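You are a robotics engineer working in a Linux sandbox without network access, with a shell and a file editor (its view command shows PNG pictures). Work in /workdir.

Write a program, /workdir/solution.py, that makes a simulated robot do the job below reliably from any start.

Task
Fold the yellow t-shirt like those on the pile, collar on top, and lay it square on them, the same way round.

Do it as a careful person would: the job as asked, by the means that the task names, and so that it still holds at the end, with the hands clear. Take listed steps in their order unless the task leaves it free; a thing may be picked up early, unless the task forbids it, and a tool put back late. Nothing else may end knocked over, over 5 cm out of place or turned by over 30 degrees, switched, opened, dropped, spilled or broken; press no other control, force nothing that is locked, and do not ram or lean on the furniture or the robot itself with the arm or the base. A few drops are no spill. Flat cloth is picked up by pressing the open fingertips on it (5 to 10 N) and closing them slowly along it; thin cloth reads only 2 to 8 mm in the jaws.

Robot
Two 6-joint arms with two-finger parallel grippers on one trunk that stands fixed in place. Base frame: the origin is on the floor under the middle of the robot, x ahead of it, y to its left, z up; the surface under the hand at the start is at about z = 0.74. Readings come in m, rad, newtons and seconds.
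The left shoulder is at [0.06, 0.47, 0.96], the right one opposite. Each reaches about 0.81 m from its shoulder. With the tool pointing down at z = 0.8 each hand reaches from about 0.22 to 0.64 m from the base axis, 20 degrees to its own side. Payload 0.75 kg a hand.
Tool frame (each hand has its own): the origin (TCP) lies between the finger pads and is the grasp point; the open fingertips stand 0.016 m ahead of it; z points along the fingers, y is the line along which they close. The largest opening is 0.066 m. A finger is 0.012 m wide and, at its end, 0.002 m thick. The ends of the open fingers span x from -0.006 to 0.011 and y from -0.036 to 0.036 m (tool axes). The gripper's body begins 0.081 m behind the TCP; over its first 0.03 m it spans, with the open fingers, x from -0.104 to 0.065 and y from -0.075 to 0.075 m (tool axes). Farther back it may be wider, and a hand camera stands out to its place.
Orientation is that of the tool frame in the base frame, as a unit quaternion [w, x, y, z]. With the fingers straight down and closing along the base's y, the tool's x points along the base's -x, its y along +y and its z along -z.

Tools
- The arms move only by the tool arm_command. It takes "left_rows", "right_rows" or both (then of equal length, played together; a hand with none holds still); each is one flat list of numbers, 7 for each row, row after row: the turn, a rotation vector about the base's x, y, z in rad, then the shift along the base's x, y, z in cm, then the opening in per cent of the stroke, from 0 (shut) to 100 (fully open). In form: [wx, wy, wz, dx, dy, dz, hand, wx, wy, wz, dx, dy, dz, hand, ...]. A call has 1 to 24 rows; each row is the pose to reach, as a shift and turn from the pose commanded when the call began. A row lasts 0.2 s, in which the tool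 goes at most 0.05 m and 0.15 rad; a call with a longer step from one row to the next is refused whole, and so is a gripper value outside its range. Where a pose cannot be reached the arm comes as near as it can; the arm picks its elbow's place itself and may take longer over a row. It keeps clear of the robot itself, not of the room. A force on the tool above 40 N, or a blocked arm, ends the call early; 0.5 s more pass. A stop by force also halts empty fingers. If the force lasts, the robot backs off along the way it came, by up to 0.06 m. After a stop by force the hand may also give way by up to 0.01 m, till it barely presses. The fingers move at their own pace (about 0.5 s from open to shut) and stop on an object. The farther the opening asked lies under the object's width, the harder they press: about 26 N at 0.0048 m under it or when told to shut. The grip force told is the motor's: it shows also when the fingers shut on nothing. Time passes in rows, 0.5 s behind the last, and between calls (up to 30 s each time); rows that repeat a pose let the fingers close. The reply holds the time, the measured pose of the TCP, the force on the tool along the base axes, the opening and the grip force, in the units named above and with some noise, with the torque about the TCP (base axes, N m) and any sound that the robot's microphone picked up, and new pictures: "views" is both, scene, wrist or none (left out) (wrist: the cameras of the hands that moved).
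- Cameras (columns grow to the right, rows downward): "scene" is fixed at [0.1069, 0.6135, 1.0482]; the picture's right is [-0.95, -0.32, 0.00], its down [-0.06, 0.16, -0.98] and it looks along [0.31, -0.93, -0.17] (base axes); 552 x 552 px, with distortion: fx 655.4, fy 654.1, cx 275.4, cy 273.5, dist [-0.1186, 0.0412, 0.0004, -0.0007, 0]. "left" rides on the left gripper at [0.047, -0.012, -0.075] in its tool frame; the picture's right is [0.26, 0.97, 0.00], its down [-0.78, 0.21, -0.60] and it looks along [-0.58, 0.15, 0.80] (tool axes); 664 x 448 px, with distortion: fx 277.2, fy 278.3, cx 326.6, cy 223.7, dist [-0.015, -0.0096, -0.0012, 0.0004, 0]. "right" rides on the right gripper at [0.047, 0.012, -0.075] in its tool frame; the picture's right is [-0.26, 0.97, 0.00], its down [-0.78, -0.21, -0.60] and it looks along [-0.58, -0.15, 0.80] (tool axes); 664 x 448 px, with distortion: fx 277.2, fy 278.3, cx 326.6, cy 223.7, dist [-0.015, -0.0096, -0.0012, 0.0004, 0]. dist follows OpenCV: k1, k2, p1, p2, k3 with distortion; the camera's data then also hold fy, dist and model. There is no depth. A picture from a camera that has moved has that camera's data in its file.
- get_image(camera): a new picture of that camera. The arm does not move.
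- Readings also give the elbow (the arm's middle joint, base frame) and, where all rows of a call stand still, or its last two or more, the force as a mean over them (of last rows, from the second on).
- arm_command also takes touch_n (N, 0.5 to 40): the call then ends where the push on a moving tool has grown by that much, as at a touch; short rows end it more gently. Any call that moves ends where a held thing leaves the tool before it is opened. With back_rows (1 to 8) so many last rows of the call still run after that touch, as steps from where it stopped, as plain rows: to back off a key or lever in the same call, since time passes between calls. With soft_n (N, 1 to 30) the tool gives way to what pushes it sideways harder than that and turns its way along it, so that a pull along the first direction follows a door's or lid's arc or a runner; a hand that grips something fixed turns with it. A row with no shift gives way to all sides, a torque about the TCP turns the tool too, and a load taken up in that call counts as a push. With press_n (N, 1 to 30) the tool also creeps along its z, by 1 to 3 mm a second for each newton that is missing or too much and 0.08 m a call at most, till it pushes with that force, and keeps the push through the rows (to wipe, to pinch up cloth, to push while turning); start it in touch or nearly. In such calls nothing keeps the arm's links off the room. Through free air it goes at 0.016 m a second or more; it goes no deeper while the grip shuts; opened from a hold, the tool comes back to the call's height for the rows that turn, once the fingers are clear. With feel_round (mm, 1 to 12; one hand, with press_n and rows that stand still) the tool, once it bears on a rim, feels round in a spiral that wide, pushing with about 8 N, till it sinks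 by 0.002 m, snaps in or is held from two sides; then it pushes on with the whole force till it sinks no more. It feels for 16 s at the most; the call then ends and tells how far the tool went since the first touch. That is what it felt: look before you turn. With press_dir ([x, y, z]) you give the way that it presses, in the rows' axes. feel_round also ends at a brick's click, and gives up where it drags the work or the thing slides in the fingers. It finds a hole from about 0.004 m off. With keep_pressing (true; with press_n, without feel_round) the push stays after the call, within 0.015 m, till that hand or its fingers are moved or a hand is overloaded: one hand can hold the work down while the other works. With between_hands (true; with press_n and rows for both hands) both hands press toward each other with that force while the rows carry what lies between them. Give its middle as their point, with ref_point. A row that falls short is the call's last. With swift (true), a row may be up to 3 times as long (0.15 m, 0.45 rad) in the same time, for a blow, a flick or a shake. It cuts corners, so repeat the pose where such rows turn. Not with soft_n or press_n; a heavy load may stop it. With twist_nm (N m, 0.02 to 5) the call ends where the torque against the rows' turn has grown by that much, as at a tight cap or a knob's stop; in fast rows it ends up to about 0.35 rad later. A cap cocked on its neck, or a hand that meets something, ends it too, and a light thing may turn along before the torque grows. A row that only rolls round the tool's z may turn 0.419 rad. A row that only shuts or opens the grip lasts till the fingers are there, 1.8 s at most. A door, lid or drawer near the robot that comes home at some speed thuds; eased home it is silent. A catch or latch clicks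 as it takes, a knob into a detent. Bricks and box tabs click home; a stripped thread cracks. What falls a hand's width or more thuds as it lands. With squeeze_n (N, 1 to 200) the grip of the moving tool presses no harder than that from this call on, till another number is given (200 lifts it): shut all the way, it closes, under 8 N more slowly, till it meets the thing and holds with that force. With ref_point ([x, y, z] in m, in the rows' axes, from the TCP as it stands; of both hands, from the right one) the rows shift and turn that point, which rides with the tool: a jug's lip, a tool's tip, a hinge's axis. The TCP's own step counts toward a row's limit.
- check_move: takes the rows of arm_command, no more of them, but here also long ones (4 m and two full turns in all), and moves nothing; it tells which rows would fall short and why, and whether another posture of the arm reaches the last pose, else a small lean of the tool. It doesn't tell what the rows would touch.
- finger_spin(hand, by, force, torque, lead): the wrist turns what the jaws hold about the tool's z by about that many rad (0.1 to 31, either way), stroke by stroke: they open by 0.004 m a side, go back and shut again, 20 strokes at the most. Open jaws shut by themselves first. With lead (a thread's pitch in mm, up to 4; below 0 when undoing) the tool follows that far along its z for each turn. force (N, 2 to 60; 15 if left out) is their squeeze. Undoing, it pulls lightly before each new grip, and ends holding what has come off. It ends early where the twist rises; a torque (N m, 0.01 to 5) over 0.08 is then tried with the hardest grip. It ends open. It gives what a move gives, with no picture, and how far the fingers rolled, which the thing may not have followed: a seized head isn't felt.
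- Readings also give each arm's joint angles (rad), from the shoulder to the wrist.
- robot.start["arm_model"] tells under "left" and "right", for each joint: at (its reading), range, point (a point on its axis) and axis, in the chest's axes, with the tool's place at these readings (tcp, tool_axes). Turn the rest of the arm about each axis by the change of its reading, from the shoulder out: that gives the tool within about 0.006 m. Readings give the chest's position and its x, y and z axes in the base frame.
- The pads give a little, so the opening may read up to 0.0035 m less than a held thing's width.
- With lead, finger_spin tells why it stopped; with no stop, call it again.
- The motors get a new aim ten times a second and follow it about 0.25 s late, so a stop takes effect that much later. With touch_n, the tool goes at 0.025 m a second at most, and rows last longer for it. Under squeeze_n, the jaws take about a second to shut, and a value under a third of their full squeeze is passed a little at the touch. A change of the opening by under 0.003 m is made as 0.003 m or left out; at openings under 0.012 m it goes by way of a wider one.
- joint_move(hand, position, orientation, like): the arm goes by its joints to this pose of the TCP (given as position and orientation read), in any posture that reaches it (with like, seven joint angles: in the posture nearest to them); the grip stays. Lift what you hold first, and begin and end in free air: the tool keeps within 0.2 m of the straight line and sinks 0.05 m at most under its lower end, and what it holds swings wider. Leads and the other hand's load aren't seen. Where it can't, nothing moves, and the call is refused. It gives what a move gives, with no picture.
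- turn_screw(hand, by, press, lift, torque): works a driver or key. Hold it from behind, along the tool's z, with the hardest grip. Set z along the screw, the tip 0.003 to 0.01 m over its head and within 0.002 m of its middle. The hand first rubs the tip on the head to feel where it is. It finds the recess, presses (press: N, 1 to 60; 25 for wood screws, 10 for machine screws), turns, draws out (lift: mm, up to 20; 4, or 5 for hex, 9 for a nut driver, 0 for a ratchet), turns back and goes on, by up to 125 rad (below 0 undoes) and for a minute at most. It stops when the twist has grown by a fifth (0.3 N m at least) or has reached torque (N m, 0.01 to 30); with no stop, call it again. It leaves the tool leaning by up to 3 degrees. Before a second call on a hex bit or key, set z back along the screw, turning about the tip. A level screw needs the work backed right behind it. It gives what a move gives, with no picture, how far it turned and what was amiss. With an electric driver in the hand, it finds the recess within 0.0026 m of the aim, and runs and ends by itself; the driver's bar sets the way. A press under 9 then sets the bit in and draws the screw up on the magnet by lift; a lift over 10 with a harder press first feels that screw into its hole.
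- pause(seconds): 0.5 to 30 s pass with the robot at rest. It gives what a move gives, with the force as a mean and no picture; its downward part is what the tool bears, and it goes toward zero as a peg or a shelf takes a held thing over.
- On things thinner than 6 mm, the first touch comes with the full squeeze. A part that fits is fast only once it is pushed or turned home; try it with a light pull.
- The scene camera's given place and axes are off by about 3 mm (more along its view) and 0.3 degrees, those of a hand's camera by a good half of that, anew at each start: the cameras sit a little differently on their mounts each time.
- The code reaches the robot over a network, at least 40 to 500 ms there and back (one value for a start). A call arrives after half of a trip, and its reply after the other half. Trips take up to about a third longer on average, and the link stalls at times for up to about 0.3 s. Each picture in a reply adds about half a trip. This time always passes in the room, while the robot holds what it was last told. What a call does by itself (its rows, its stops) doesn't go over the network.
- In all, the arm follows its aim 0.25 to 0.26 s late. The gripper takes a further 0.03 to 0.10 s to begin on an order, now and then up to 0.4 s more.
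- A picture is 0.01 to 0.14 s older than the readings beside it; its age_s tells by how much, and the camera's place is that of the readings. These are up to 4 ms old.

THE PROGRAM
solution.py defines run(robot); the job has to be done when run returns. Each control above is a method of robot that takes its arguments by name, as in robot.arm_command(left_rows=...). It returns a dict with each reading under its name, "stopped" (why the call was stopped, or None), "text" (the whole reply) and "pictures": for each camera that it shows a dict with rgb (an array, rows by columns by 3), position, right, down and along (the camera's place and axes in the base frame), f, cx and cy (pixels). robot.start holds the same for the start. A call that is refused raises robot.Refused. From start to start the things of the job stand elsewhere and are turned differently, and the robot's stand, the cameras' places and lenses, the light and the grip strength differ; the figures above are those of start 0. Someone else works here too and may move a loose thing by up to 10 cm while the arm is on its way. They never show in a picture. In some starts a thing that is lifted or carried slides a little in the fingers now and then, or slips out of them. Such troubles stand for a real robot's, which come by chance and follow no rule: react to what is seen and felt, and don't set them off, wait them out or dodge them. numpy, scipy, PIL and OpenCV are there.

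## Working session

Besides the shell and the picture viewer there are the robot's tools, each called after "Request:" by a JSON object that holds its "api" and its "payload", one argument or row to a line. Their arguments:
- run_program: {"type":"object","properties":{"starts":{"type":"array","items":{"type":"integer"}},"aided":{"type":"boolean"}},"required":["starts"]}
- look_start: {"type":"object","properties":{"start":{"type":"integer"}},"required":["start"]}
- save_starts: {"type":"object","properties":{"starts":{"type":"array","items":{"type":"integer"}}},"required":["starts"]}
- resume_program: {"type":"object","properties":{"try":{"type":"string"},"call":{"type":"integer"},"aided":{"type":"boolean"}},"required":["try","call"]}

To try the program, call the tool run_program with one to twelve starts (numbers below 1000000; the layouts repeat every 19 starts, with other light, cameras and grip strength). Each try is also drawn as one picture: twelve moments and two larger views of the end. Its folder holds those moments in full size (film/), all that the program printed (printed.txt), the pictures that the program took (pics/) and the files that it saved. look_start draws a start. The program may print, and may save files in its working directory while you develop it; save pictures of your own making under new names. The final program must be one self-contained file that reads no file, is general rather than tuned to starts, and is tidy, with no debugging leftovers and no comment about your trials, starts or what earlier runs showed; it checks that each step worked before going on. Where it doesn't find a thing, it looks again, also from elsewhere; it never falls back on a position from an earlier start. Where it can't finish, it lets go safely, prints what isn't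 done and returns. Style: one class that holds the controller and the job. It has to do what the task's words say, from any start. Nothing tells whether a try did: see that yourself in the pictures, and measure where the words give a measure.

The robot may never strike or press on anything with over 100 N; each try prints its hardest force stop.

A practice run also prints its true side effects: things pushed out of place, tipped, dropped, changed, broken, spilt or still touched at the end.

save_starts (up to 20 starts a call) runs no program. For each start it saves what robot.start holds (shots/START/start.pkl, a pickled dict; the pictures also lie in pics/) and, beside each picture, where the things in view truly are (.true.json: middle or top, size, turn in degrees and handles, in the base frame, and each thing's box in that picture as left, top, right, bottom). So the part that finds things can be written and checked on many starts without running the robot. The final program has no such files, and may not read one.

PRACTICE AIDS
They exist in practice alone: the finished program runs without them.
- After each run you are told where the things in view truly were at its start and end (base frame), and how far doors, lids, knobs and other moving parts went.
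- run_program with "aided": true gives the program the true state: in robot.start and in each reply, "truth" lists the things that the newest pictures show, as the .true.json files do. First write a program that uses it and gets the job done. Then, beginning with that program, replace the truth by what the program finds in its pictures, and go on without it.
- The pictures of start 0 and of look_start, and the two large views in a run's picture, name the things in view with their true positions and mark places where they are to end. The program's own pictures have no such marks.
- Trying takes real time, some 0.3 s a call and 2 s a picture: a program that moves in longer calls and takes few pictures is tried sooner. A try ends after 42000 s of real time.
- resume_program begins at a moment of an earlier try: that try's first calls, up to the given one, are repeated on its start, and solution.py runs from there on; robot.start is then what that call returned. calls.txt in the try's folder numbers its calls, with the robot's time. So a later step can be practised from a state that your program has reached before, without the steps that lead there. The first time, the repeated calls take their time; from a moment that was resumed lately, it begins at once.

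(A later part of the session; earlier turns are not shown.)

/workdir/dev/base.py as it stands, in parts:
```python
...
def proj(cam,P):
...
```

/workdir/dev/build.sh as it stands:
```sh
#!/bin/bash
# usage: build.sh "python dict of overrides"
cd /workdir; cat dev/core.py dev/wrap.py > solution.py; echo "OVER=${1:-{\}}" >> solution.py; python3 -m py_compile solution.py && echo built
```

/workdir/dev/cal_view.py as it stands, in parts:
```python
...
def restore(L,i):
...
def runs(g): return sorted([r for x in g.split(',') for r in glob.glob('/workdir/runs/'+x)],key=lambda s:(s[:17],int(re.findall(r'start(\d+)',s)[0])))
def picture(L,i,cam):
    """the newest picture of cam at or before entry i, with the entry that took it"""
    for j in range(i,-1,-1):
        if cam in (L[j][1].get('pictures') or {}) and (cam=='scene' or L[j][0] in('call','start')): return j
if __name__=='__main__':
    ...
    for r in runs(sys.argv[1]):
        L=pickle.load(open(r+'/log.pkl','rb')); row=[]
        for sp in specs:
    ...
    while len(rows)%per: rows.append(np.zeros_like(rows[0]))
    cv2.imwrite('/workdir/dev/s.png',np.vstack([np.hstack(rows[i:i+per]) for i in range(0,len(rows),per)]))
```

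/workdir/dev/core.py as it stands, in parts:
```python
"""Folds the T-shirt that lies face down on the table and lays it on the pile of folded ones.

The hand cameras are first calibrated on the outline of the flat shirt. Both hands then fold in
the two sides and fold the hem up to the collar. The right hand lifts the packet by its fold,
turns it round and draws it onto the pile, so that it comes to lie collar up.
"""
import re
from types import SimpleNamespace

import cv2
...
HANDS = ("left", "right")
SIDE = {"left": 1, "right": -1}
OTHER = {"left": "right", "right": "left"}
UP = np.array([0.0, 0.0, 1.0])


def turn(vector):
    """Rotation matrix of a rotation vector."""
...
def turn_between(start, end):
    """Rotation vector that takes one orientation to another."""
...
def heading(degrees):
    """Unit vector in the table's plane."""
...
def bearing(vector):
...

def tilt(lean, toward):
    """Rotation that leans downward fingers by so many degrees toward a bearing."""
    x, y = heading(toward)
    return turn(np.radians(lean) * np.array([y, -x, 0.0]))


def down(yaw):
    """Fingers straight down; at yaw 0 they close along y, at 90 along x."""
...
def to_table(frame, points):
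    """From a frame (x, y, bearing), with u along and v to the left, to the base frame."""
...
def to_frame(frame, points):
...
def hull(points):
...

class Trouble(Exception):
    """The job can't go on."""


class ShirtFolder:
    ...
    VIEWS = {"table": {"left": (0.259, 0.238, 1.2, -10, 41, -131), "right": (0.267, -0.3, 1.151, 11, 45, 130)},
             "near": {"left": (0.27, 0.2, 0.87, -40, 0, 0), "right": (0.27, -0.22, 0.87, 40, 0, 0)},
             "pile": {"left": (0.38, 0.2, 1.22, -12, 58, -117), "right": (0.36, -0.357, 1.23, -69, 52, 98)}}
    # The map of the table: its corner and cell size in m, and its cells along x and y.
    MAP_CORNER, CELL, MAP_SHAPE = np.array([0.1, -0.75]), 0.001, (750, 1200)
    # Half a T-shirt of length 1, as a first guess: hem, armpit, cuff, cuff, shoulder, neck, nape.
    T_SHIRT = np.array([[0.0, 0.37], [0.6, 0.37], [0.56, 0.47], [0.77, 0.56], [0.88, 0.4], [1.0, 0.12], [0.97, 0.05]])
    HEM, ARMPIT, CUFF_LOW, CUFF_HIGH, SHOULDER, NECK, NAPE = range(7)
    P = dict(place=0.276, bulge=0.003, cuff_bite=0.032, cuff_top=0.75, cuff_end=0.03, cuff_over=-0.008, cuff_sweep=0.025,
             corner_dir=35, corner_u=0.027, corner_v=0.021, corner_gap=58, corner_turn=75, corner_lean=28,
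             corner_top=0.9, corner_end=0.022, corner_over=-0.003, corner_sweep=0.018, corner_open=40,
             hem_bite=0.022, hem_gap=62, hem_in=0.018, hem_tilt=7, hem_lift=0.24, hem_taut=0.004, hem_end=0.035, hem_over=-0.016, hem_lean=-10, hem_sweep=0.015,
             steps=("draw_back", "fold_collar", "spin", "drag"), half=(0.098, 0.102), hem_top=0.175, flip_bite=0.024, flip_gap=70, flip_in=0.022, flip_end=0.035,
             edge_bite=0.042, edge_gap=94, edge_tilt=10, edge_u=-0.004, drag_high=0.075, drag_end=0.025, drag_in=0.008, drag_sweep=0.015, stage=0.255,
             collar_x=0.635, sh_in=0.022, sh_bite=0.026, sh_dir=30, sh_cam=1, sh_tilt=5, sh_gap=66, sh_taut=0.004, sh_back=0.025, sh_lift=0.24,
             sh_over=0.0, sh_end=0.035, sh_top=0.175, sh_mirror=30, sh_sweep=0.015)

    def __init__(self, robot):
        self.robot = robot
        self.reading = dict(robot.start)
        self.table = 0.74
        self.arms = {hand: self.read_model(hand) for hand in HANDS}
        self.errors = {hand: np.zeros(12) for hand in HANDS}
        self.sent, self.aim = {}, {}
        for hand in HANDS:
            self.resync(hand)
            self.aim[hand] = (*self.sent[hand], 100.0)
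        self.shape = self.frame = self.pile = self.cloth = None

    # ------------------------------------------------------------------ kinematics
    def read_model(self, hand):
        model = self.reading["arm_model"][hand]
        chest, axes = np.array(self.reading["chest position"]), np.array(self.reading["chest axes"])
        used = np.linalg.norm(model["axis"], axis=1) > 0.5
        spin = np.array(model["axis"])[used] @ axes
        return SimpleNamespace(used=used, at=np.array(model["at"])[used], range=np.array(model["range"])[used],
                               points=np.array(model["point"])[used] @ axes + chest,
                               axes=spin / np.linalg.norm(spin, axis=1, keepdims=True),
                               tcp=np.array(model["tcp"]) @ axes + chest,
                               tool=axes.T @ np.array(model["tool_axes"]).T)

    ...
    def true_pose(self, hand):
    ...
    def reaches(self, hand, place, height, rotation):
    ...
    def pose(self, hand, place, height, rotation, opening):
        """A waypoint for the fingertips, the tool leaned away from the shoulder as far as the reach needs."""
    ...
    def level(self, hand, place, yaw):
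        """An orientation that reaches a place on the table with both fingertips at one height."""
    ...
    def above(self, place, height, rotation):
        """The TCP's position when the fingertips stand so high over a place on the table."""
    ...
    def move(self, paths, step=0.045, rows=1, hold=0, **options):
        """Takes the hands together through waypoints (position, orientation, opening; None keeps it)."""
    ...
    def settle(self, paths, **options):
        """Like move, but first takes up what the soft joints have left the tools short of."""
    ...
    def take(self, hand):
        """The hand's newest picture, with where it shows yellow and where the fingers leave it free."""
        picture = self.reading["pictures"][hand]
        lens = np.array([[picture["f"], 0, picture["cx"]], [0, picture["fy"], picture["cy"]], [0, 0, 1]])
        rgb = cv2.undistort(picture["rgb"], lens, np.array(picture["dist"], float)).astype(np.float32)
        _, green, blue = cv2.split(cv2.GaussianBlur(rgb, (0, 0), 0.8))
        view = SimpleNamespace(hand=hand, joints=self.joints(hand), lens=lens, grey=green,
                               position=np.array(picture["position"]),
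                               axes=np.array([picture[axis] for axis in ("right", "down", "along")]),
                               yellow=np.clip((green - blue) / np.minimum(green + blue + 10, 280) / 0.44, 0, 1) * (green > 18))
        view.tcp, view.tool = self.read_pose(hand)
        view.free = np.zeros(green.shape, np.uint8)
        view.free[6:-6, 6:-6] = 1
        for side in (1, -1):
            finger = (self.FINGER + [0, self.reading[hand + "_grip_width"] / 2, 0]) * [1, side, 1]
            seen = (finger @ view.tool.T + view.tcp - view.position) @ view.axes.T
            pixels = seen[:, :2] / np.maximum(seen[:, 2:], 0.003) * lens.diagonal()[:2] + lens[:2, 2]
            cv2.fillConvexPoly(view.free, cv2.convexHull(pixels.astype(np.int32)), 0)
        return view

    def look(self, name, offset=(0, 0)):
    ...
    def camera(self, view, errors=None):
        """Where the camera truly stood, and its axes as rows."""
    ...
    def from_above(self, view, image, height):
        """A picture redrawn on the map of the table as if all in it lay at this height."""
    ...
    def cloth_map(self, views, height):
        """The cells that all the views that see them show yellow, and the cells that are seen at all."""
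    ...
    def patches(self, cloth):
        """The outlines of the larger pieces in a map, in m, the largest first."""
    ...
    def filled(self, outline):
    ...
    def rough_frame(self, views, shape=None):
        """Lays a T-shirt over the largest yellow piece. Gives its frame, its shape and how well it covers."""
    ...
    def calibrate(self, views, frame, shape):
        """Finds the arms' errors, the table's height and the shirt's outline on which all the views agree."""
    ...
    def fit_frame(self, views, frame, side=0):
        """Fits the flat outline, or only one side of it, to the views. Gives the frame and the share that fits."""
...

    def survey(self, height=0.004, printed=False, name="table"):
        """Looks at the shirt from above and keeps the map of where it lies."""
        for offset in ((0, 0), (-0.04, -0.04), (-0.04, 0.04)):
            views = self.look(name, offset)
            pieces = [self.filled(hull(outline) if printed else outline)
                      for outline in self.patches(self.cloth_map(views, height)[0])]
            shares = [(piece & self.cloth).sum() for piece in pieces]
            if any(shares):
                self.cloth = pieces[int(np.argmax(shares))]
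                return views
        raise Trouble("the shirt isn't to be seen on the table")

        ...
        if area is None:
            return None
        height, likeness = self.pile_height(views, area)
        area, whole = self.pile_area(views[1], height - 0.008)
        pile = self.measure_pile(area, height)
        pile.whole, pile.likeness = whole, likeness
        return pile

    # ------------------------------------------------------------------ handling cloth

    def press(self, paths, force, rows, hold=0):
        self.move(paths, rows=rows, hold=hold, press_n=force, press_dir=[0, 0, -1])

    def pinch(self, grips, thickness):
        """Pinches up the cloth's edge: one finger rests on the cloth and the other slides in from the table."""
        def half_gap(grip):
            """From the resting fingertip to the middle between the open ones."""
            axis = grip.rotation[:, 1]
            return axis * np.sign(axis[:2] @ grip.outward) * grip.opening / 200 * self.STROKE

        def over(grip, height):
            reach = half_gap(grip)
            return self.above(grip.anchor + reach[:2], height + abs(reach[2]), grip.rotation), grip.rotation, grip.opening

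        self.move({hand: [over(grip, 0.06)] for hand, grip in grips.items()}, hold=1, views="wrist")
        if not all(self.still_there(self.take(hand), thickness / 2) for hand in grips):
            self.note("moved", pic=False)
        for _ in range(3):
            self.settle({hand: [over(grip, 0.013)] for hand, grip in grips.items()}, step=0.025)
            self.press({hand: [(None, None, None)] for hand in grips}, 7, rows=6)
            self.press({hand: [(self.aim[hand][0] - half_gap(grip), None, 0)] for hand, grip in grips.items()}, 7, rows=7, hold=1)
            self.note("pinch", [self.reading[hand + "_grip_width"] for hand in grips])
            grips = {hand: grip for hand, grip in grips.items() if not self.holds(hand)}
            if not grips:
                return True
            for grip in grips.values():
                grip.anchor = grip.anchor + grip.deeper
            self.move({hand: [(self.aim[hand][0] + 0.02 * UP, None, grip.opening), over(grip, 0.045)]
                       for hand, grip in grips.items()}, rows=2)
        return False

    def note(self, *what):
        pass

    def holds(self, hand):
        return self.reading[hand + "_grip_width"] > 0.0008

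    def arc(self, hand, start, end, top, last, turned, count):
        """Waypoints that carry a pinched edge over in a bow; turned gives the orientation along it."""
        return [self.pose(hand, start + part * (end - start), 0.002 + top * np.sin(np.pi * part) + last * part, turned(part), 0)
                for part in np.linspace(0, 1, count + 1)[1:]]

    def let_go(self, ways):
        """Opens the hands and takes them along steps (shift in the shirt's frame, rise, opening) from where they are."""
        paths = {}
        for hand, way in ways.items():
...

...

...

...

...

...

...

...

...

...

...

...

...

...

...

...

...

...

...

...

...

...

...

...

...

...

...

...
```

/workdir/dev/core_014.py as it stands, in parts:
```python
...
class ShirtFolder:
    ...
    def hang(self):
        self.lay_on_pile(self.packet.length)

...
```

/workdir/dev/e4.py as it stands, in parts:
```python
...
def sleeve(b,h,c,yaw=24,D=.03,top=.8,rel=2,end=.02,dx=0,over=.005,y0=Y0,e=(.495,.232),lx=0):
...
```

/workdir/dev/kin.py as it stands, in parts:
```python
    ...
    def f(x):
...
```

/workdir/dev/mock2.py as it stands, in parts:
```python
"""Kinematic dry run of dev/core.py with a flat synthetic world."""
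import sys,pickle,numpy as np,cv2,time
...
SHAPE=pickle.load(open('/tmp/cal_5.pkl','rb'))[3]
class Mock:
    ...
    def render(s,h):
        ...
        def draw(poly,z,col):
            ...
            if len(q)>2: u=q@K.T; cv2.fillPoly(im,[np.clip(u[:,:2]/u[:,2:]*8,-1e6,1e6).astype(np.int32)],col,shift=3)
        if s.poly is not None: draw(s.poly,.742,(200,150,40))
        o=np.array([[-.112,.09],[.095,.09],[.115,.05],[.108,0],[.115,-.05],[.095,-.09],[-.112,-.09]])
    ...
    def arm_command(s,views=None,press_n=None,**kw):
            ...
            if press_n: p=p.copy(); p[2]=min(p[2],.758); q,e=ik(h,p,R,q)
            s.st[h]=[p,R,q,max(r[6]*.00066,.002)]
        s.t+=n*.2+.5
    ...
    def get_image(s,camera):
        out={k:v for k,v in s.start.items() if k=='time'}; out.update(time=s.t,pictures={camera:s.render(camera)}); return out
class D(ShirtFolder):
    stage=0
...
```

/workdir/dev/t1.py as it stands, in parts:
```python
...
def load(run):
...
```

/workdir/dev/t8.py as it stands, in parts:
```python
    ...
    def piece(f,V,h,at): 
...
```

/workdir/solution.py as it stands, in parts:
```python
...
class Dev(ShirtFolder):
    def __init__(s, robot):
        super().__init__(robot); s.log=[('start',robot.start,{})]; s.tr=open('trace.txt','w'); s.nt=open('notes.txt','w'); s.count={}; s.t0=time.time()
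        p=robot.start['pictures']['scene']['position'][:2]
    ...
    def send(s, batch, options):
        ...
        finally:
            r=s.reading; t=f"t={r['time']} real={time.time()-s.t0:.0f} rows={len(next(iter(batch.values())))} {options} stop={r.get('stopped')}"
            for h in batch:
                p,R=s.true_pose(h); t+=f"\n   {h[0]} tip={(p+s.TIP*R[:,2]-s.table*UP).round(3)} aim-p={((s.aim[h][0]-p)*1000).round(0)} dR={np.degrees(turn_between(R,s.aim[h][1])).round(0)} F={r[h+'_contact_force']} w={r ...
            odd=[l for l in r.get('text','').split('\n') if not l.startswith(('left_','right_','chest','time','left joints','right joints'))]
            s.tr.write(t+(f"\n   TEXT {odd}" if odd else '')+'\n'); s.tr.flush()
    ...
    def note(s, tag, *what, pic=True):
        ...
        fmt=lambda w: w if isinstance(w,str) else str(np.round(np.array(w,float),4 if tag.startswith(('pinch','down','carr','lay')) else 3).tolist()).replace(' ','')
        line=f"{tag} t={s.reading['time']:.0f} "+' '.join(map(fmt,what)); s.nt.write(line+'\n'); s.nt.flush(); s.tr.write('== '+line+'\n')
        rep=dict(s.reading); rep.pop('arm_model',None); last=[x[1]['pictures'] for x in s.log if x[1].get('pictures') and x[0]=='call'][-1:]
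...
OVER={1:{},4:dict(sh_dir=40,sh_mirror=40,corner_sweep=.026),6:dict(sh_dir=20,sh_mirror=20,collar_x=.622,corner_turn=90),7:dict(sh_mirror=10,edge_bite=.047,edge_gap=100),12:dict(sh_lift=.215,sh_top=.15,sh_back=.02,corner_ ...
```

View /workdir/dev/s1.png

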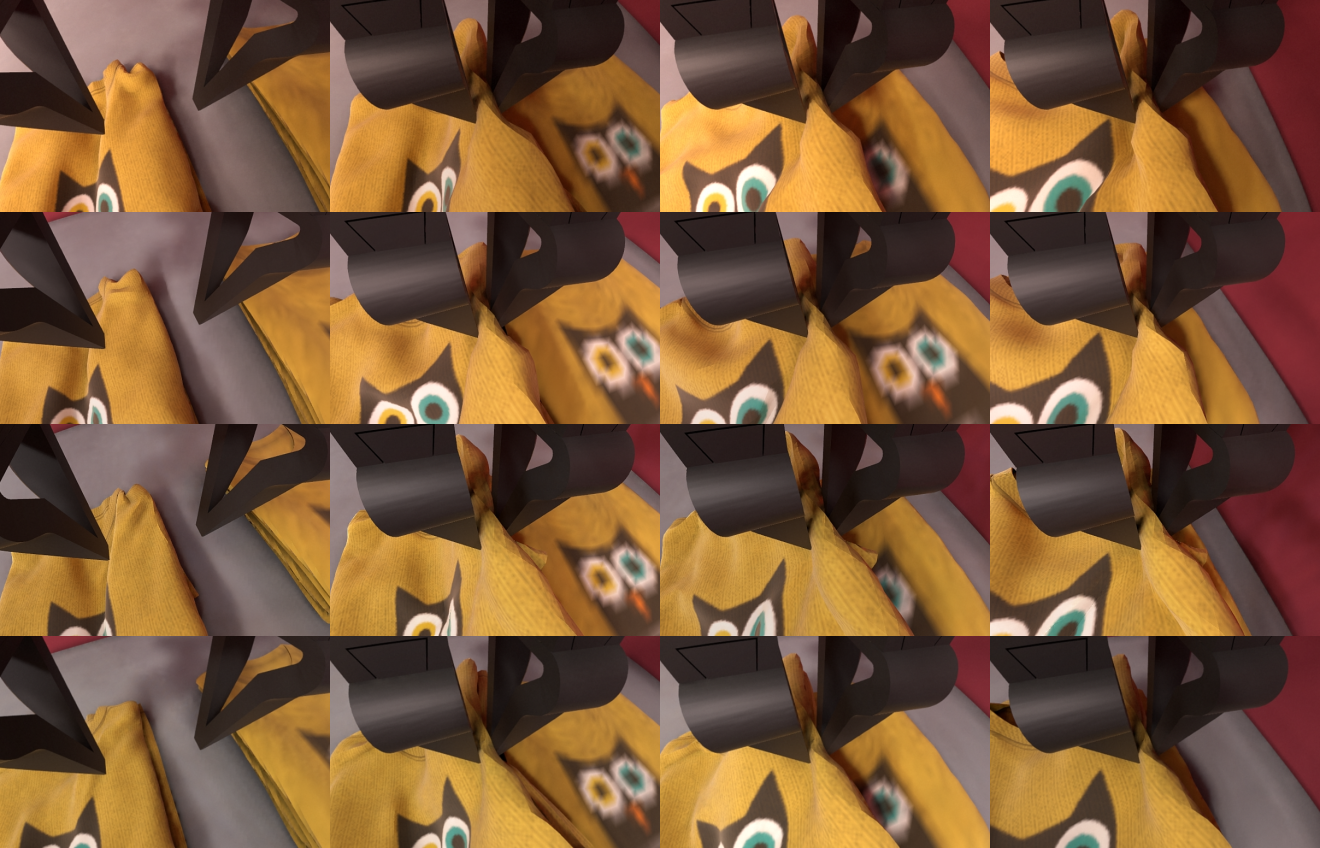

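View /workdir/dev/s2.png

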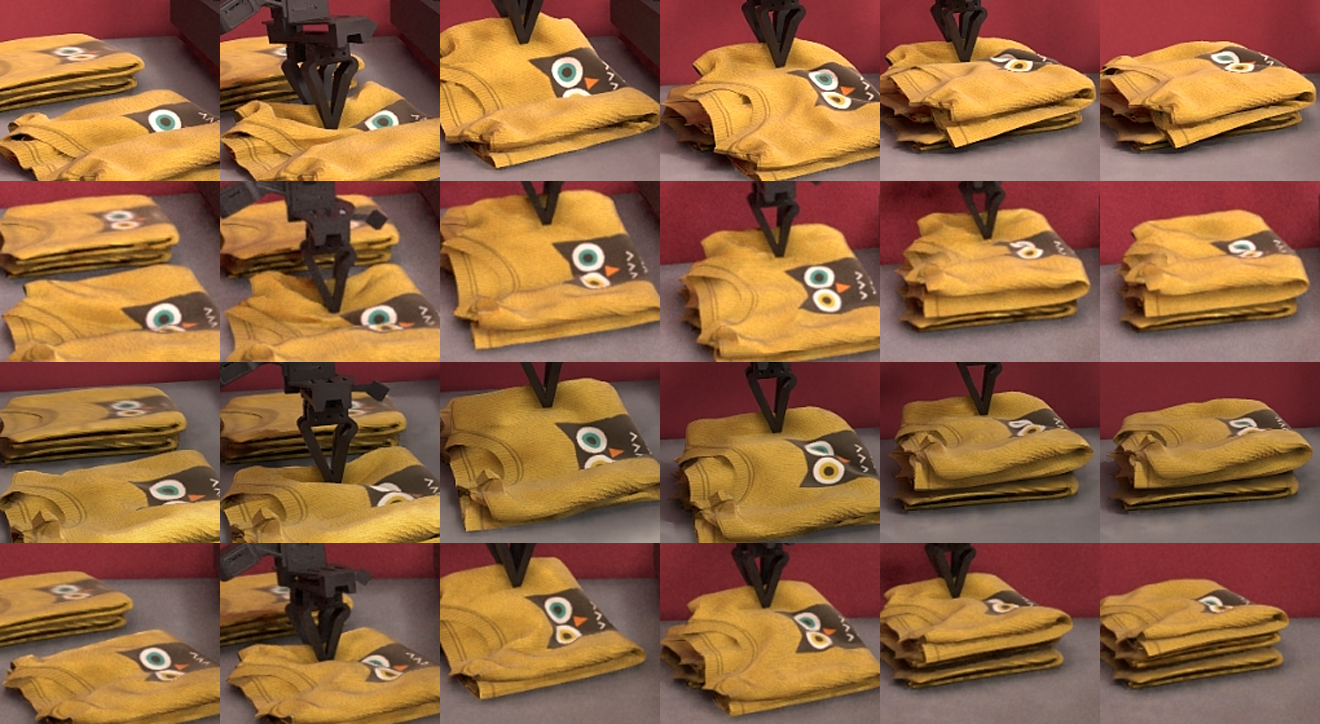

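```bash
cd /workdir; export OMP_NUM_THREADS=1; cat > dev/t9.py <<'E'
import sys,pickle; sys.path.insert(0,'/workdir/dev')
from cal_view import *
rows=[]; tags=sys.argv[2].split(',')
for r in runs(sys.argv[1]):
    L=pickle.load(open(r+'/log.pkl','rb')); row=[]
    for tag in tags:
        idx=[i for i,x in enumerate(L) if x[0]==tag]
        if not idx: row.append(np.zeros((210,240,3),np.uint8)); continue
        i=idx[0]; j=picture(L,i,'right'); g=restore(L,j); pile=SimpleNamespace(**L[i][2]['pile']); W=g.take('right'); c=dict(g.reading['pictures']['right']); pos,ax=g.camera(W); c.update(position=pos,right=ax[0],down=ax[1],along=ax[2])
        U,Vv=np.meshgrid(np.linspace(.14,-.14,420),np.linspace(.15,-.17,480),indexing='ij'); XY=to_table(pile.frame,np.stack([U,Vv],-1))
        uv=proj(c,np.dstack([XY,np.full_like(U,g.table+.039)])).astype(np.float32); im=cv2.remap(c['rgb'],uv[...,0],uv[...,1],cv2.INTER_CUBIC)[...,::-1].copy()
        im=cv2.resize(np.clip(im*min(2.2,235/np.percentile(im[...,2],97)),0,255).astype(np.uint8),(240,210),interpolation=cv2.INTER_AREA)
        px=lambda p:np.c_[(.15-p[:,1])*750,(.14-p[:,0])*750].round().astype(np.int32)
        cv2.polylines(im,[px(np.array([[1,1],[1,-1],[-1,-1],[-1,1]])*[.111,.09])],True,(255,80,0),1)
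        cv2.putText(im,r.split('start')[1]+' '+tag,(3,12),0,.42,(255,255,255)); row.append(im)
    rows.append(np.hstack(row))
cv2.imwrite('dev/s.png',np.vstack(rows))
E
python3 dev/t9.py '016_start14,016_start0,016_start4,016_start6,016_start1' spun,lay1,lay2,lay3,end
```

```text
(no output)
```

View /workdir/dev/s.png

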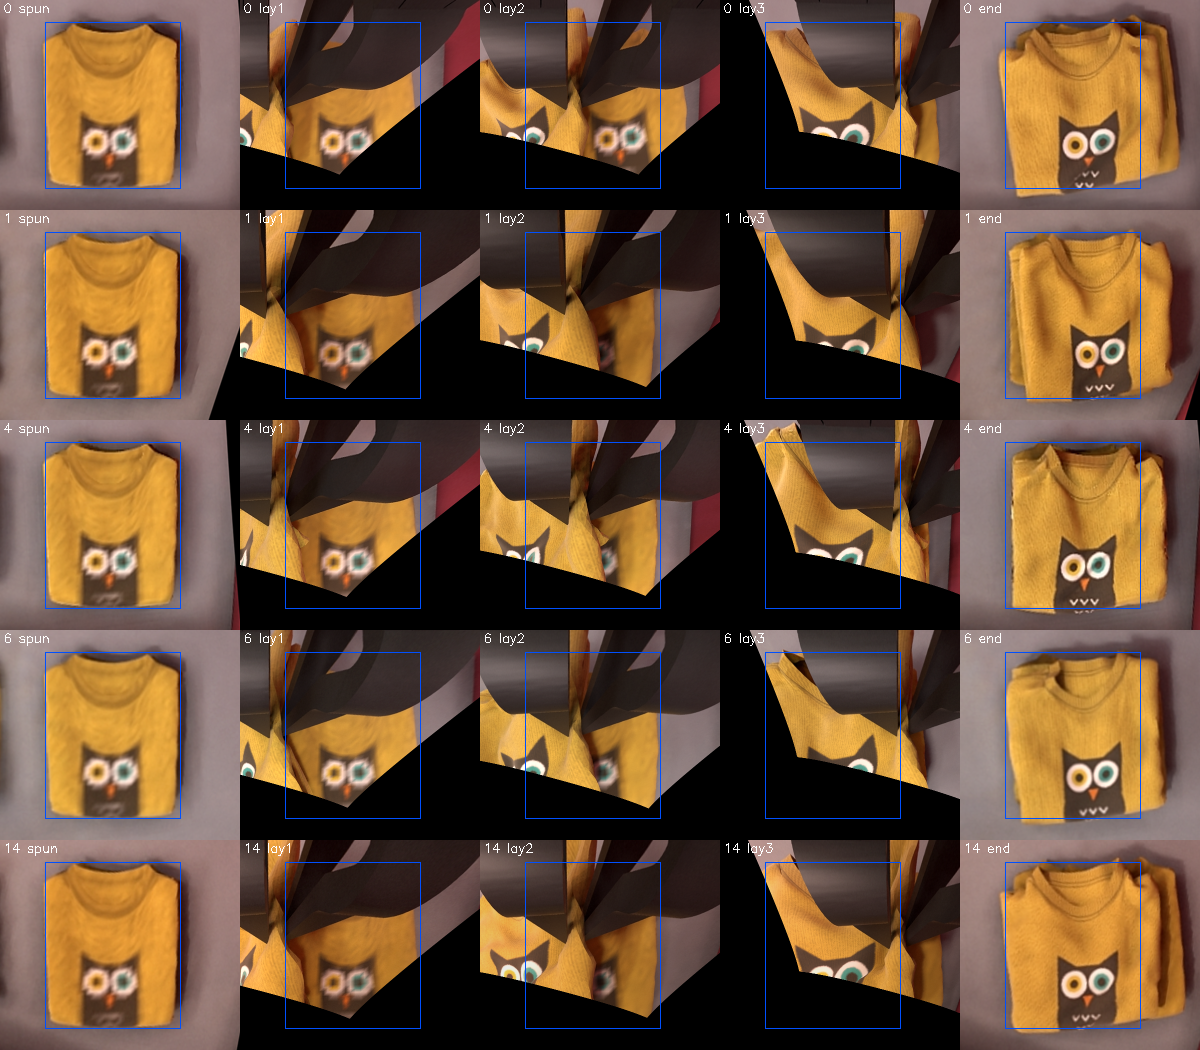

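```bash
cd /workdir; cp dev/core.py dev/core_016.py; python3 - <<'E'
s=open('dev/core.py').read()

# ---------------- header
a=s.index('"""Folds the T-shirt'); b=s.index('import re')
s='''"""Folds the T-shirt that lies face down on the table and lays it on the pile of folded ones.

The hand cameras are first calibrated on the outline of the flat shirt. Both hands then fold in
the two sides and fold the shoulders down onto the hem, which brings the collar on top. The right
hand turns the packet the pile's way round, lifts it by its side and lays it on the pile.
"""
'''+s[b:]
s=s.replace('''def tilt(lean, toward):''','''def wrap(degrees, period=360):
    return (degrees + period / 2) % period - period / 2


def tilt(lean, toward):''')
s=s.replace('''class Trouble(Exception):
    """The job can't go on."""''','''def extents(points, bearings):
    """How far the points reach toward each bearing."""
    return (points @ heading(bearings)).max(0)


class Trouble(Exception):
    """A step has gone wrong."""''')
s=s.replace('''UP = np.array([0.0, 0.0, 1.0])
''','''UP = np.array([0.0, 0.0, 1.0])
STAY = (None, None, None)
''')
a=s.index('    P = dict(place'); b=s.index('    def __init__')
s=s[:a]+'''    OFFSETS = ((0, 0), (-0.04, -0.04), (-0.04, 0.04))
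    # Where things are to lie so that the hands reach them clear of the robot's body, in m.
    FLAT_PLACE = np.array([0.276, 0.0, 0.0])
    COLLAR_X = 0.635
    PACKET_X = 0.31
    P = dict(lines=(0.008, 0.008), corner_u=0.023, corner_v=0.018, corner_gap=54, corner_turn=82, corner_over=0.001,
             sh_in=0.02, sh_bite=0.023, sh_gap=62, sh_dir=30, sh_mirror=15, sh_taut=0.006, sh_over=-0.005,
             edge_bite=0.046, edge_roll=12, edge_u=-0.003, high=0.125, slack=0.022, held=0.028, drag_end=0.025, force_square=True)

'''+s[b:]
s=s.replace('''        self.shape = self.frame = self.pile = self.cloth = None
''','''        self.shape = self.frame = self.cloth = self.yellow = None
        self.pile = self.folded = self.fit = None
        self.wary = True
''')

# ---------------- seeing
a=s.index('    def survey('); b=s.index('    # ------------------------------------------------------------------ handling cloth')
s=s[:a]+'''    def cells(self, area):
        return np.argwhere(area) * self.CELL + self.MAP_CORNER

    def cloth_points(self):
        return to_frame(self.frame, self.cells(self.cloth))

    def survey(self, packet=False):
        """Looks at the shirt from above and keeps the map of where it lies; a packet's print counts as cloth."""
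        for offset in self.OFFSETS:
            views = self.look("pile" if packet else "table", offset)
            self.yellow = self.cloth_map(views, 0.011 if packet else 0.004)[0]
            pieces = [self.filled(hull(outline) if packet else outline) for outline in self.patches(self.yellow)]
            shares = [(piece & self.cloth).sum() for piece in pieces]
            if any(shares):
                self.cloth = pieces[int(np.argmax(shares))]
                return views
        raise Trouble("the shirt isn't to be seen on the table")

    @staticmethod
    def span(points, axis, at):
        """The ends of a cut through the points where one coordinate has this value."""
        cut = points[np.abs(points[:, axis] - at) < 0.008, 1 - axis]
        if len(cut) < 50:
            raise Trouble("the shirt hasn't the shape that it should have by now")
        return np.percentile(cut, [0.2, 99.8])

    def measure(self, area, roughly):
        """An oblong area's frame, in its middle and with about this bearing, and its size."""
        cells = self.cells(area)
        middle, _, angle = cv2.minAreaRect(cells.astype(np.float32) * 1000)
        frame = np.r_[np.array(middle) / 1000, roughly + wrap(angle - roughly, 90)]
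        points = to_frame(frame, cells)
        stations = np.linspace(-0.33, 0.28, 7) * np.ptp(points[:, 0])
        sides = np.array([self.span(points, 0, u) for u in stations])
        slope, offset = np.polyfit(stations, sides.mean(1), 1)
        ends = np.median([self.span(points, 1, offset + v) for v in np.linspace(-0.04, 0.04, 5)], axis=0)
        frame = np.r_[to_table(frame, [ends.mean(), offset]), wrap(frame[2] + np.degrees(np.arctan(slope)))]
        return SimpleNamespace(frame=frame, length=ends[1] - ends[0], width=np.median(sides[:, 1] - sides[:, 0]),
                               outline=to_frame(frame, hull(cells)), area=area)

    def still_there(self, view, height):
        """Whether the cloth round the fingers lies as the last survey saw it."""
        cloth, seen = self.cloth_map([view], height)
        near = self.filled(view.tcp[:2] + 0.1 * heading(np.arange(0, 360, 15)).T) & seen & ~self.widened(self.pile.area, 0.05)
        wrong = (cloth & ~self.widened(self.yellow, 0.02)) | (~cloth & ~self.widened(~self.yellow, 0.02))
        return (wrong & near).sum() * self.CELL ** 2 < 0.0008

    def widened(self, area, margin):
        return cv2.distanceTransform((~area).astype(np.uint8), cv2.DIST_L2, 3) * self.CELL <= margin

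    def pile_area(self, view, height):
        """Where the view shows the whole of a second piece of cloth, with any print on it."""
        cloth, seen = self.cloth_map([view], height)
        for outline in self.patches(cloth & ~self.widened(self.cloth, 0.01)):
            area = self.filled(hull(outline))
            if 0.02 < area.sum() * self.CELL ** 2 < 0.1 and seen[self.widened(area, 0.004)].all():
                return area
        return None

    def pile_height(self, views, area):
        """The height at which the views show the same pattern on the pile's top."""
        top = ~self.widened(~area, 0.015)
        heights, likeness = np.arange(0.008, 0.12, 0.003), []
        for height in heights:
            common = top & np.all([self.from_above(view, view.free, height) > 0.99 for view in views], axis=0)
            greys = [cv2.GaussianBlur(self.from_above(view, view.grey, height), (0, 0), 2)[common] for view in views]
            likeness.append(np.corrcoef(greys)[0, 1] if common.sum() > top.sum() / 3 else 0)
        return heights[np.argmax(likeness)] if max(likeness) > 0.5 else None

    def find_pile(self, views):
        """Measures the pile. Its frame points to the collars, at the narrower of its two ends."""
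        for offset in self.OFFSETS:
            views = self.look("pile", offset) if any(offset) else views
            area = self.pile_area(views[1], 0.03)
            height = None if area is None else self.pile.height if self.pile else self.pile_height(views, area)
            area = self.pile_area(views[1], height - 0.008) if height else None
            if area is not None:
                cells = self.cells(area)
                _, size, angle = cv2.minAreaRect(cells.astype(np.float32) * 1000)
                angle += 90 if size[1] > size[0] else 0
                along = cells @ heading(angle)
                angle += 180 if np.sum(along > along.max() - 0.012) > np.sum(along < along.min() + 0.012) else 0
                self.pile = self.measure(area, angle)
                self.pile.height, self.pile.view = height, views[1]
                return
        raise Trouble("the pile isn't to be seen")

    def pattern(self, view, frame, height):
        """The light and dark on the top of a folded shirt."""
        grey = cv2.GaussianBlur(self.from_above(view, view.grey, height), (0, 0), 6)
        grid = np.mgrid[-0.09:0.091:0.01, -0.05:0.051:0.01].reshape(2, -1).T
        return grey[tuple(np.round((to_table(frame, grid) - self.MAP_CORNER) / self.CELL).astype(int).T)]

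    def place_on_pile(self, view):
        """The packet's frame in the pile's, from where it makes the pile's outline larger, and how ill that fits."""
        def outline(some_view):
            pieces = [hull(piece) for piece in self.patches(self.cloth_map([some_view], self.pile.height + 0.012)[0])]
            if not pieces:
                raise Trouble("the pile isn't to be seen")
            return min((to_frame(self.pile.frame, piece) for piece in pieces), key=lambda piece: np.linalg.norm(piece.mean(0)))

        bearings = np.arange(0, 360, 7.5)
        before, now = extents(outline(self.pile.view), bearings), extents(outline(view), bearings)
        shifts, turns = np.mgrid[-0.06:0.061:0.002, -0.06:0.151:0.002].reshape(2, -1).T, np.arange(-25, 26)
        packets = [extents(self.folded.outline, bearings - by) for by in turns]
        misses = np.array([((np.maximum(before, packet + shifts @ heading(bearings)) - now) ** 2).mean(1) for packet in packets])
        cost = misses + 0.01 * ((shifts ** 2).sum(1) + (0.002 * turns[:, None]) ** 2)
        by, shift = np.unravel_index(cost.argmin(), cost.shape)
        return np.r_[shifts[shift], turns[by]], np.sqrt(misses[by, shift])

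'''+s[b:]

# ---------------- handling and job
a=s.index('    # ------------------------------------------------------------------ handling cloth')
s=s[:a]+'''    # ------------------------------------------------------------------ handling cloth

    def hover(self, paths, thickness):
        """Takes the hands to just over the cloth and makes sure that nobody has moved it."""
        self.move(paths, hold=1, **({"views": "wrist"} if self.wary else {}))
        if self.wary and not all(self.still_there(self.take(hand), thickness / 2) for hand in paths):
            before = self.cells(self.cloth).mean(0)
            self.withdraw()
            self.survey(packet=thickness > 0.015)
            self.frame = self.frame + np.r_[self.cells(self.cloth).mean(0) - before, 0]
            raise Trouble("the shirt seems to have been moved")

    def press(self, paths, force, **options):
        self.move(paths, press_n=force, press_dir=[0, 0, -1], **options)

    @staticmethod
    def grip(anchor, outward, rotation, opening, roll=0, spare=0.0, least=0.0008):
        """A pinch: one finger rests at the anchor and the other comes from this bearing.

        roll: degrees by which the tool leans inward as it shuts; spare: how much farther it goes;
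        least: the thickness that shows that it has worked."""
        return SimpleNamespace(anchor=anchor, outward=outward, rotation=rotation, opening=opening,
                               roll=roll, spare=spare, least=least)

    def pinch(self, grips, thickness):
        """Pinches up the cloth's edge: one finger rests on the cloth and the other slides in from the table."""
        def half_gap(grip):
            """From the resting fingertip to the middle between the open ones."""
            axis = grip.rotation[:, 1]
            return axis * np.sign(axis[:2] @ heading(grip.outward)) * grip.opening / 200 * self.STROKE

        def over(grip, height):
            reach = half_gap(grip)
            return self.above(grip.anchor + reach[:2], height + abs(reach[2]), grip.rotation), grip.rotation, grip.opening

        def shutting(hand, grip, part):
            rolled = tilt(grip.roll * part ** 2, grip.outward + 180)
            rest = self.aim[hand][0] + self.TIP * grip.rotation[:, 2] - half_gap(grip)
            tips = rest + rolled @ half_gap(grip) * (1 - part) - np.r_[heading(grip.outward), 0] * grip.spare * part
            return tips - self.TIP * (rolled @ grip.rotation)[:, 2], rolled @ grip.rotation, grip.opening * (1 - part)

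        self.hover({hand: [over(grip, 0.06)] for hand, grip in grips.items()}, thickness)
        for _ in range(self.TRIES):
            self.settle({hand: [over(grip, 0.013)] for hand, grip in grips.items()}, step=0.025)
            self.press({hand: [STAY] for hand in grips}, 7, rows=6)
            self.press({hand: [shutting(hand, grip, part / 7) for part in range(1, 8)] for hand, grip in grips.items()}, 7, hold=1)
            grips = {hand: grip for hand, grip in grips.items() if not self.holds(hand, grip.least)}
            if not grips:
                return
            for grip in grips.values():
                grip.anchor = grip.anchor - 0.007 * heading(grip.outward)
            self.move({hand: [(self.aim[hand][0] + 0.02 * UP, None, grip.opening), over(grip, 0.045)]
                       for hand, grip in grips.items()}, rows=2)
        raise Trouble("the fingers get no hold of the cloth")

    def holds(self, hand, least=0.0008):
        return self.reading[hand + "_grip_width"] > least

    def carry(self, paths, **options):
        self.move(paths, **options)
        if not all(self.holds(hand) for hand in paths):
            raise Trouble("the cloth has slipped out of the fingers")

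    def let_go(self, ways):
        """Opens the hands and takes them along steps (shift in the shirt's frame, rise, opening) from where they are."""
        paths = {}
        for hand, way in ways.items():
            position, rotation, _ = self.aim[hand]
            tips = position + self.TIP * rotation[:, 2]
            paths[hand] = [self.pose(hand, to_table(np.r_[tips[:2], self.frame[2]], (u, v)), tips[2] - self.table + rise,
                                     rotation, opening) for u, v, rise, opening in way]
        self.move(paths, step=0.03)

    def withdraw(self):
        """Puts down whatever the hands hold, opens them and lifts them clear."""
        for hand in HANDS:
            position, rotation = self.true_pose(hand)
            self.aim[hand] = (position, rotation, self.aim[hand][2])
            if self.aim[hand][2] == 0 and self.holds(hand):
                floor = self.pile.height if cv2.pointPolygonTest(
                    hull(self.cells(self.widened(self.pile.area, 0.05))), self.tips(hand).tolist(), False) > 0 else 0
                self.settle({hand: [(np.r_[position[:2], min(position[2], self.table + floor + 0.06)], None, None)]})
        self.settle({hand: [(None, None, 60)] for hand in HANDS}, rows=3)
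        self.move({hand: [(np.r_[self.aim[hand][0][:2], max(self.aim[hand][0][2], self.table + 0.15)], None, None)]
                   for hand in HANDS})

    def shove(self, way, yaw, height):
        """Slides the cloth with the right hand's open fingertips. way: places, and the turn made by then."""
        hand = "right"

        def at(place, by, level):
            rotation = self.level(hand, place, yaw + by)
            return self.above(place, level, rotation), rotation, 100

        self.hover({hand: [self.pose(hand, way[0][0] - [0, 0.04], 0.22, down(yaw / 2), 100), at(*way[0], height + 0.06)]}, 2 * height)
        self.settle({hand: [at(*way[0], height + 0.007)]}, step=0.025)
        self.press({hand: [STAY]}, 3, rows=4)
        low = self.aim[hand][0][2] + self.TIP * self.aim[hand][1][2, 2] - self.table
        self.press({hand: [at(place, by, low) for place, by in way[1:]]}, 3, step=0.03, rows=2, hold=1)
        place, by = way[-1]
        self.settle({hand: [at(place, by, height + 0.06), self.pose(hand, place - [0.02, 0.03], 0.2, down((yaw + by) / 2), 100)]})

    # ------------------------------------------------------------------ the job

    def achieve(self, act, fault):
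        """Acts till a new look finds no fault. After a mishap the hands let go before they look."""
        for attempt in range(self.TRIES):
            self.wary = attempt == 0
            try:
                act()
            except Trouble as mishap:
                print(f"Looking again: {mishap}.")
                self.withdraw()
            found = fault()
            if not found:
                return
        raise Trouble(found)

    def find_shirt_and_pile(self):
        views = [self.take(hand) for hand in HANDS]
        for offset in self.OFFSETS:
            views += self.look("near", offset) + self.look("pile", offset) + self.look("table", offset)
            frame, shape, cover = self.rough_frame(views[-2:])
            if cover > 0.6 and self.calibrate(views, frame, shape) > 0.85:
                self.cloth = self.filled(to_table(self.frame, self.outline(self.shape)))
                self.yellow = self.cloth
                return self.find_pile(views[-4:-2])
            views, self.errors = [], {hand: np.zeros(12) for hand in HANDS}
        raise Trouble("no flat T-shirt is to be seen")

    def slide_flat_shirt(self):
        """Draws the flat shirt, by the end that leads, to where both hands reach its corners."""
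        length = self.shape[self.NECK, 0]
        shifts = [to_table(self.FLAT_PLACE, (u, 0)) - to_table(self.frame, (u, 0)) for u in (0, length)]
        by_collar = shifts[0][0] > 0 if abs(shifts[0][0]) > 0.015 else abs(shifts[1][1]) > abs(shifts[0][1])
        spots = {hand: ((0.8 if by_collar else 0.2) * length, SIDE[hand] * 0.78 * self.shape[self.HEM, 1]) for hand in HANDS}
        starts = {hand: to_table(self.frame, spot) for hand, spot in spots.items()}
        ends = {hand: to_table(self.FLAT_PLACE, spot) for hand, spot in spots.items()}
        turned = {hand: self.pose(hand, ends[hand], 0.02, down(0), 0)[1] for hand in HANDS}
        self.hover({hand: [self.pose(hand, starts[hand], 0.07, turned[hand], 0)] for hand in HANDS}, 0.003)
        self.settle({hand: [self.pose(hand, starts[hand], 0.012, turned[hand], 0)] for hand in HANDS}, step=0.03)
        self.press({hand: [STAY] for hand in HANDS}, 4, rows=4)
        self.press({hand: [(self.aim[hand][0] + np.r_[1.1 * (ends[hand] - starts[hand]), 0], None, None)] for hand in HANDS},
                   4, rows=5, hold=1)
        self.let_go({hand: [(0, 0, 0.03, 0), (-0.03, 0.03 * SIDE[hand], 0.09, 50)] for hand in HANDS})

    def flat_shirt_fault(self):
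        views = self.survey()
        moments = cv2.moments(self.outline(self.shape).astype(np.float32))
        guess = np.r_[self.cells(self.cloth).mean(0) - heading(self.frame[2]) * moments["m10"] / moments["m00"], self.frame[2]]
        self.frame, share = self.fit_frame(views, guess)
        if share < 0.7:
            self.frame, share = self.fit_frame(views, self.rough_frame(views, self.shape)[0])
        if share < 0.5:
            raise Trouble("the shirt no longer lies flat")
        return None if self.in_flat_place() else "the flat shirt won't slide into the hands' reach"

    def in_flat_place(self):
        return np.all(np.abs(self.frame - self.FLAT_PLACE) < [0.02, 0.035, 7])

    def side_spots(self, near):
        """Where a side is taken, in the shirt's frame: the near hand at the cuff, the far hand at the hem's corner."""
        side = SIDE[near]
        low, high = self.shape[[self.CUFF_LOW, self.CUFF_HIGH]] * [1, side]
        slant = bearing(high - low)
        return {near: (low + high) / 2 - 0.032 * heading(slant + 90 * side),
                OTHER[near]: np.array([self.P["corner_u"], side * (self.shape[self.HEM, 1] - self.P["corner_v"])])}, slant

    def still_out(self, near):
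        """The hands whose parts of this side lie unfolded."""
        points = self.cloth_points()
        return [hand for hand, spot in self.side_spots(near)[0].items()
                if np.sum(np.linalg.norm(points - spot, axis=1) < 0.01) * self.CELL ** 2 > 0.00015]

    def fold_side(self, near, lines):
        """Folds in the near hand's side. lines: how far from the middle, at the hem and at the sleeve."""
        far, side, angle, hands, P = OTHER[near], SIDE[near], self.frame[2], self.still_out(near), self.P
        if not hands:
            return
        spots, slant = self.side_spots(near)
        cuff, corner = to_table(self.frame, [spots[near], spots[far]])
        yaw, diagonal = angle + 55 * side, angle + 145 * side
        grips = {near: self.grip(cuff, angle + slant + 90 * side, self.level(near, cuff, angle + slant), 60),
                 far: self.grip(corner, diagonal, self.level(far, corner + 0.018 * heading(diagonal), yaw), P["corner_gap"])}
        approach = {near: self.pose(near, cuff, 0.14, down(angle + slant), 60),
                    far: self.pose(far, to_table(self.frame, (0.045, 0.05 * side)), 0.14, down(yaw), 60)}
        self.move({hand: [approach[hand]] for hand in hands})
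        self.pinch({hand: grips[hand] for hand in hands}, 0.003)

        def bow(hand, line, rise, end_height, over, turned):
            flap, start = abs(spots[hand][1]) - line - 0.003, self.tips(hand)
            return [self.pose(hand, start + part * (2 * flap + over) * heading(angle - 90 * side),
                              0.002 + rise * flap * np.sin(np.pi * part) + end_height * part, turned(part), 0)
                    for part in np.linspace(0, 1, 7)[1:]]

        first, last = turn_between(down(yaw), grips[far].rotation), turn_between(np.eye(3), tilt(28, angle + 90 * side))
        bows = {near: (lines[1], 0.75, 0.03, -0.008, lambda part: down(angle + slant * (1 - 2 * part))),
                far: (lines[0], 0.9, 0.022, P["corner_over"],
                      lambda part: turn(first + part * (last - first)) @ down(yaw - side * part * P["corner_turn"]))}
        self.carry({hand: bow(hand, *bows[hand]) for hand in hands}, step=0.028)
        self.settle({hand: [STAY] for hand in hands})
        sweeps = {near: [(0, 0, 0.002, 35), (-0.002, -0.004, 0.004, 45), (-0.012, -0.025, 0.01, 45),
                         (-0.02, -0.025, 0.04, 45), (-0.06, 0.035, 0.1, 60)],
                  far: [(0, 0, 0.002, 25), (0, -0.004, 0.004, 40), (-0.006, -0.018, 0.01, 40),
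                        (-0.006, -0.022, 0.04, 40), (0.02, -0.08, 0.1, 60)]}
        self.let_go({hand: np.array(sweeps[hand]) * [1, side, 1, 1] for hand in hands})

    def side_fault(self, near):
        """Looks at the side just folded; the frame follows the part of the outline that still lies flat."""
        views = self.survey()
        if near == "right" or self.still_out(near):
            self.frame = self.fit_frame(views, self.frame, SIDE["left"])[0]
        if self.still_out(near):
            return f"the shirt's {near} side won't fold in"
        if np.percentile(self.cloth_points()[:, 1] * SIDE[near], 99) > self.pile.width / 2 + 0.06:
            raise Trouble(f"the shirt's {near} side lies crumpled")
        return None

    def fold_sides(self):
        """The folds are aimed a little wide, because each flap draws the shirt along."""
        half = self.pile.width / 2
        lines = half + np.array(self.P["lines"])

        def first_side():
            if len(self.still_out("right")) == 2 and not self.in_flat_place():
                self.achieve(self.slide_flat_shirt, self.flat_shirt_fault)
            self.fold_side("right", lines)

        self.achieve(first_side, lambda: self.side_fault("right"))
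        points = self.cloth_points()
        creases = np.array([-self.span(points, 0, part * self.shape[self.NECK, 0])[0] for part in (0.09, 0.72)])
        second = lines - 0.003 + np.clip((lines - 0.013 - creases) / 2, -0.005, 0.005)
        self.achieve(lambda: self.fold_side("left", second), lambda: self.side_fault("left"))
        self.measure_folded()

    def measure_folded(self):
        self.folded = self.measure(self.cloth, self.frame[2])
        self.frame = self.folded.frame

    def draw_strip(self):
        """Draws the strip, by the end that leads, to where the hands reach its shoulders."""
        goal = np.array([self.COLLAR_X - self.folded.length / 2, 0.0, 0.0])
        spot = (np.sign(goal[0] - self.frame[0]) * (self.folded.length / 2 - 0.12), 0)
        start, end = to_table(self.frame, spot), to_table(goal, spot)
        self.shove([(start, 0), (start + [1.08, 0.7] * (end - start), -self.frame[2] / 2)], self.frame[2], 0.004)

    def strip_fault(self):
        self.survey()
        self.measure_folded()
        return None if self.strip_in_place() else "the strip won't slide into the hands' reach"

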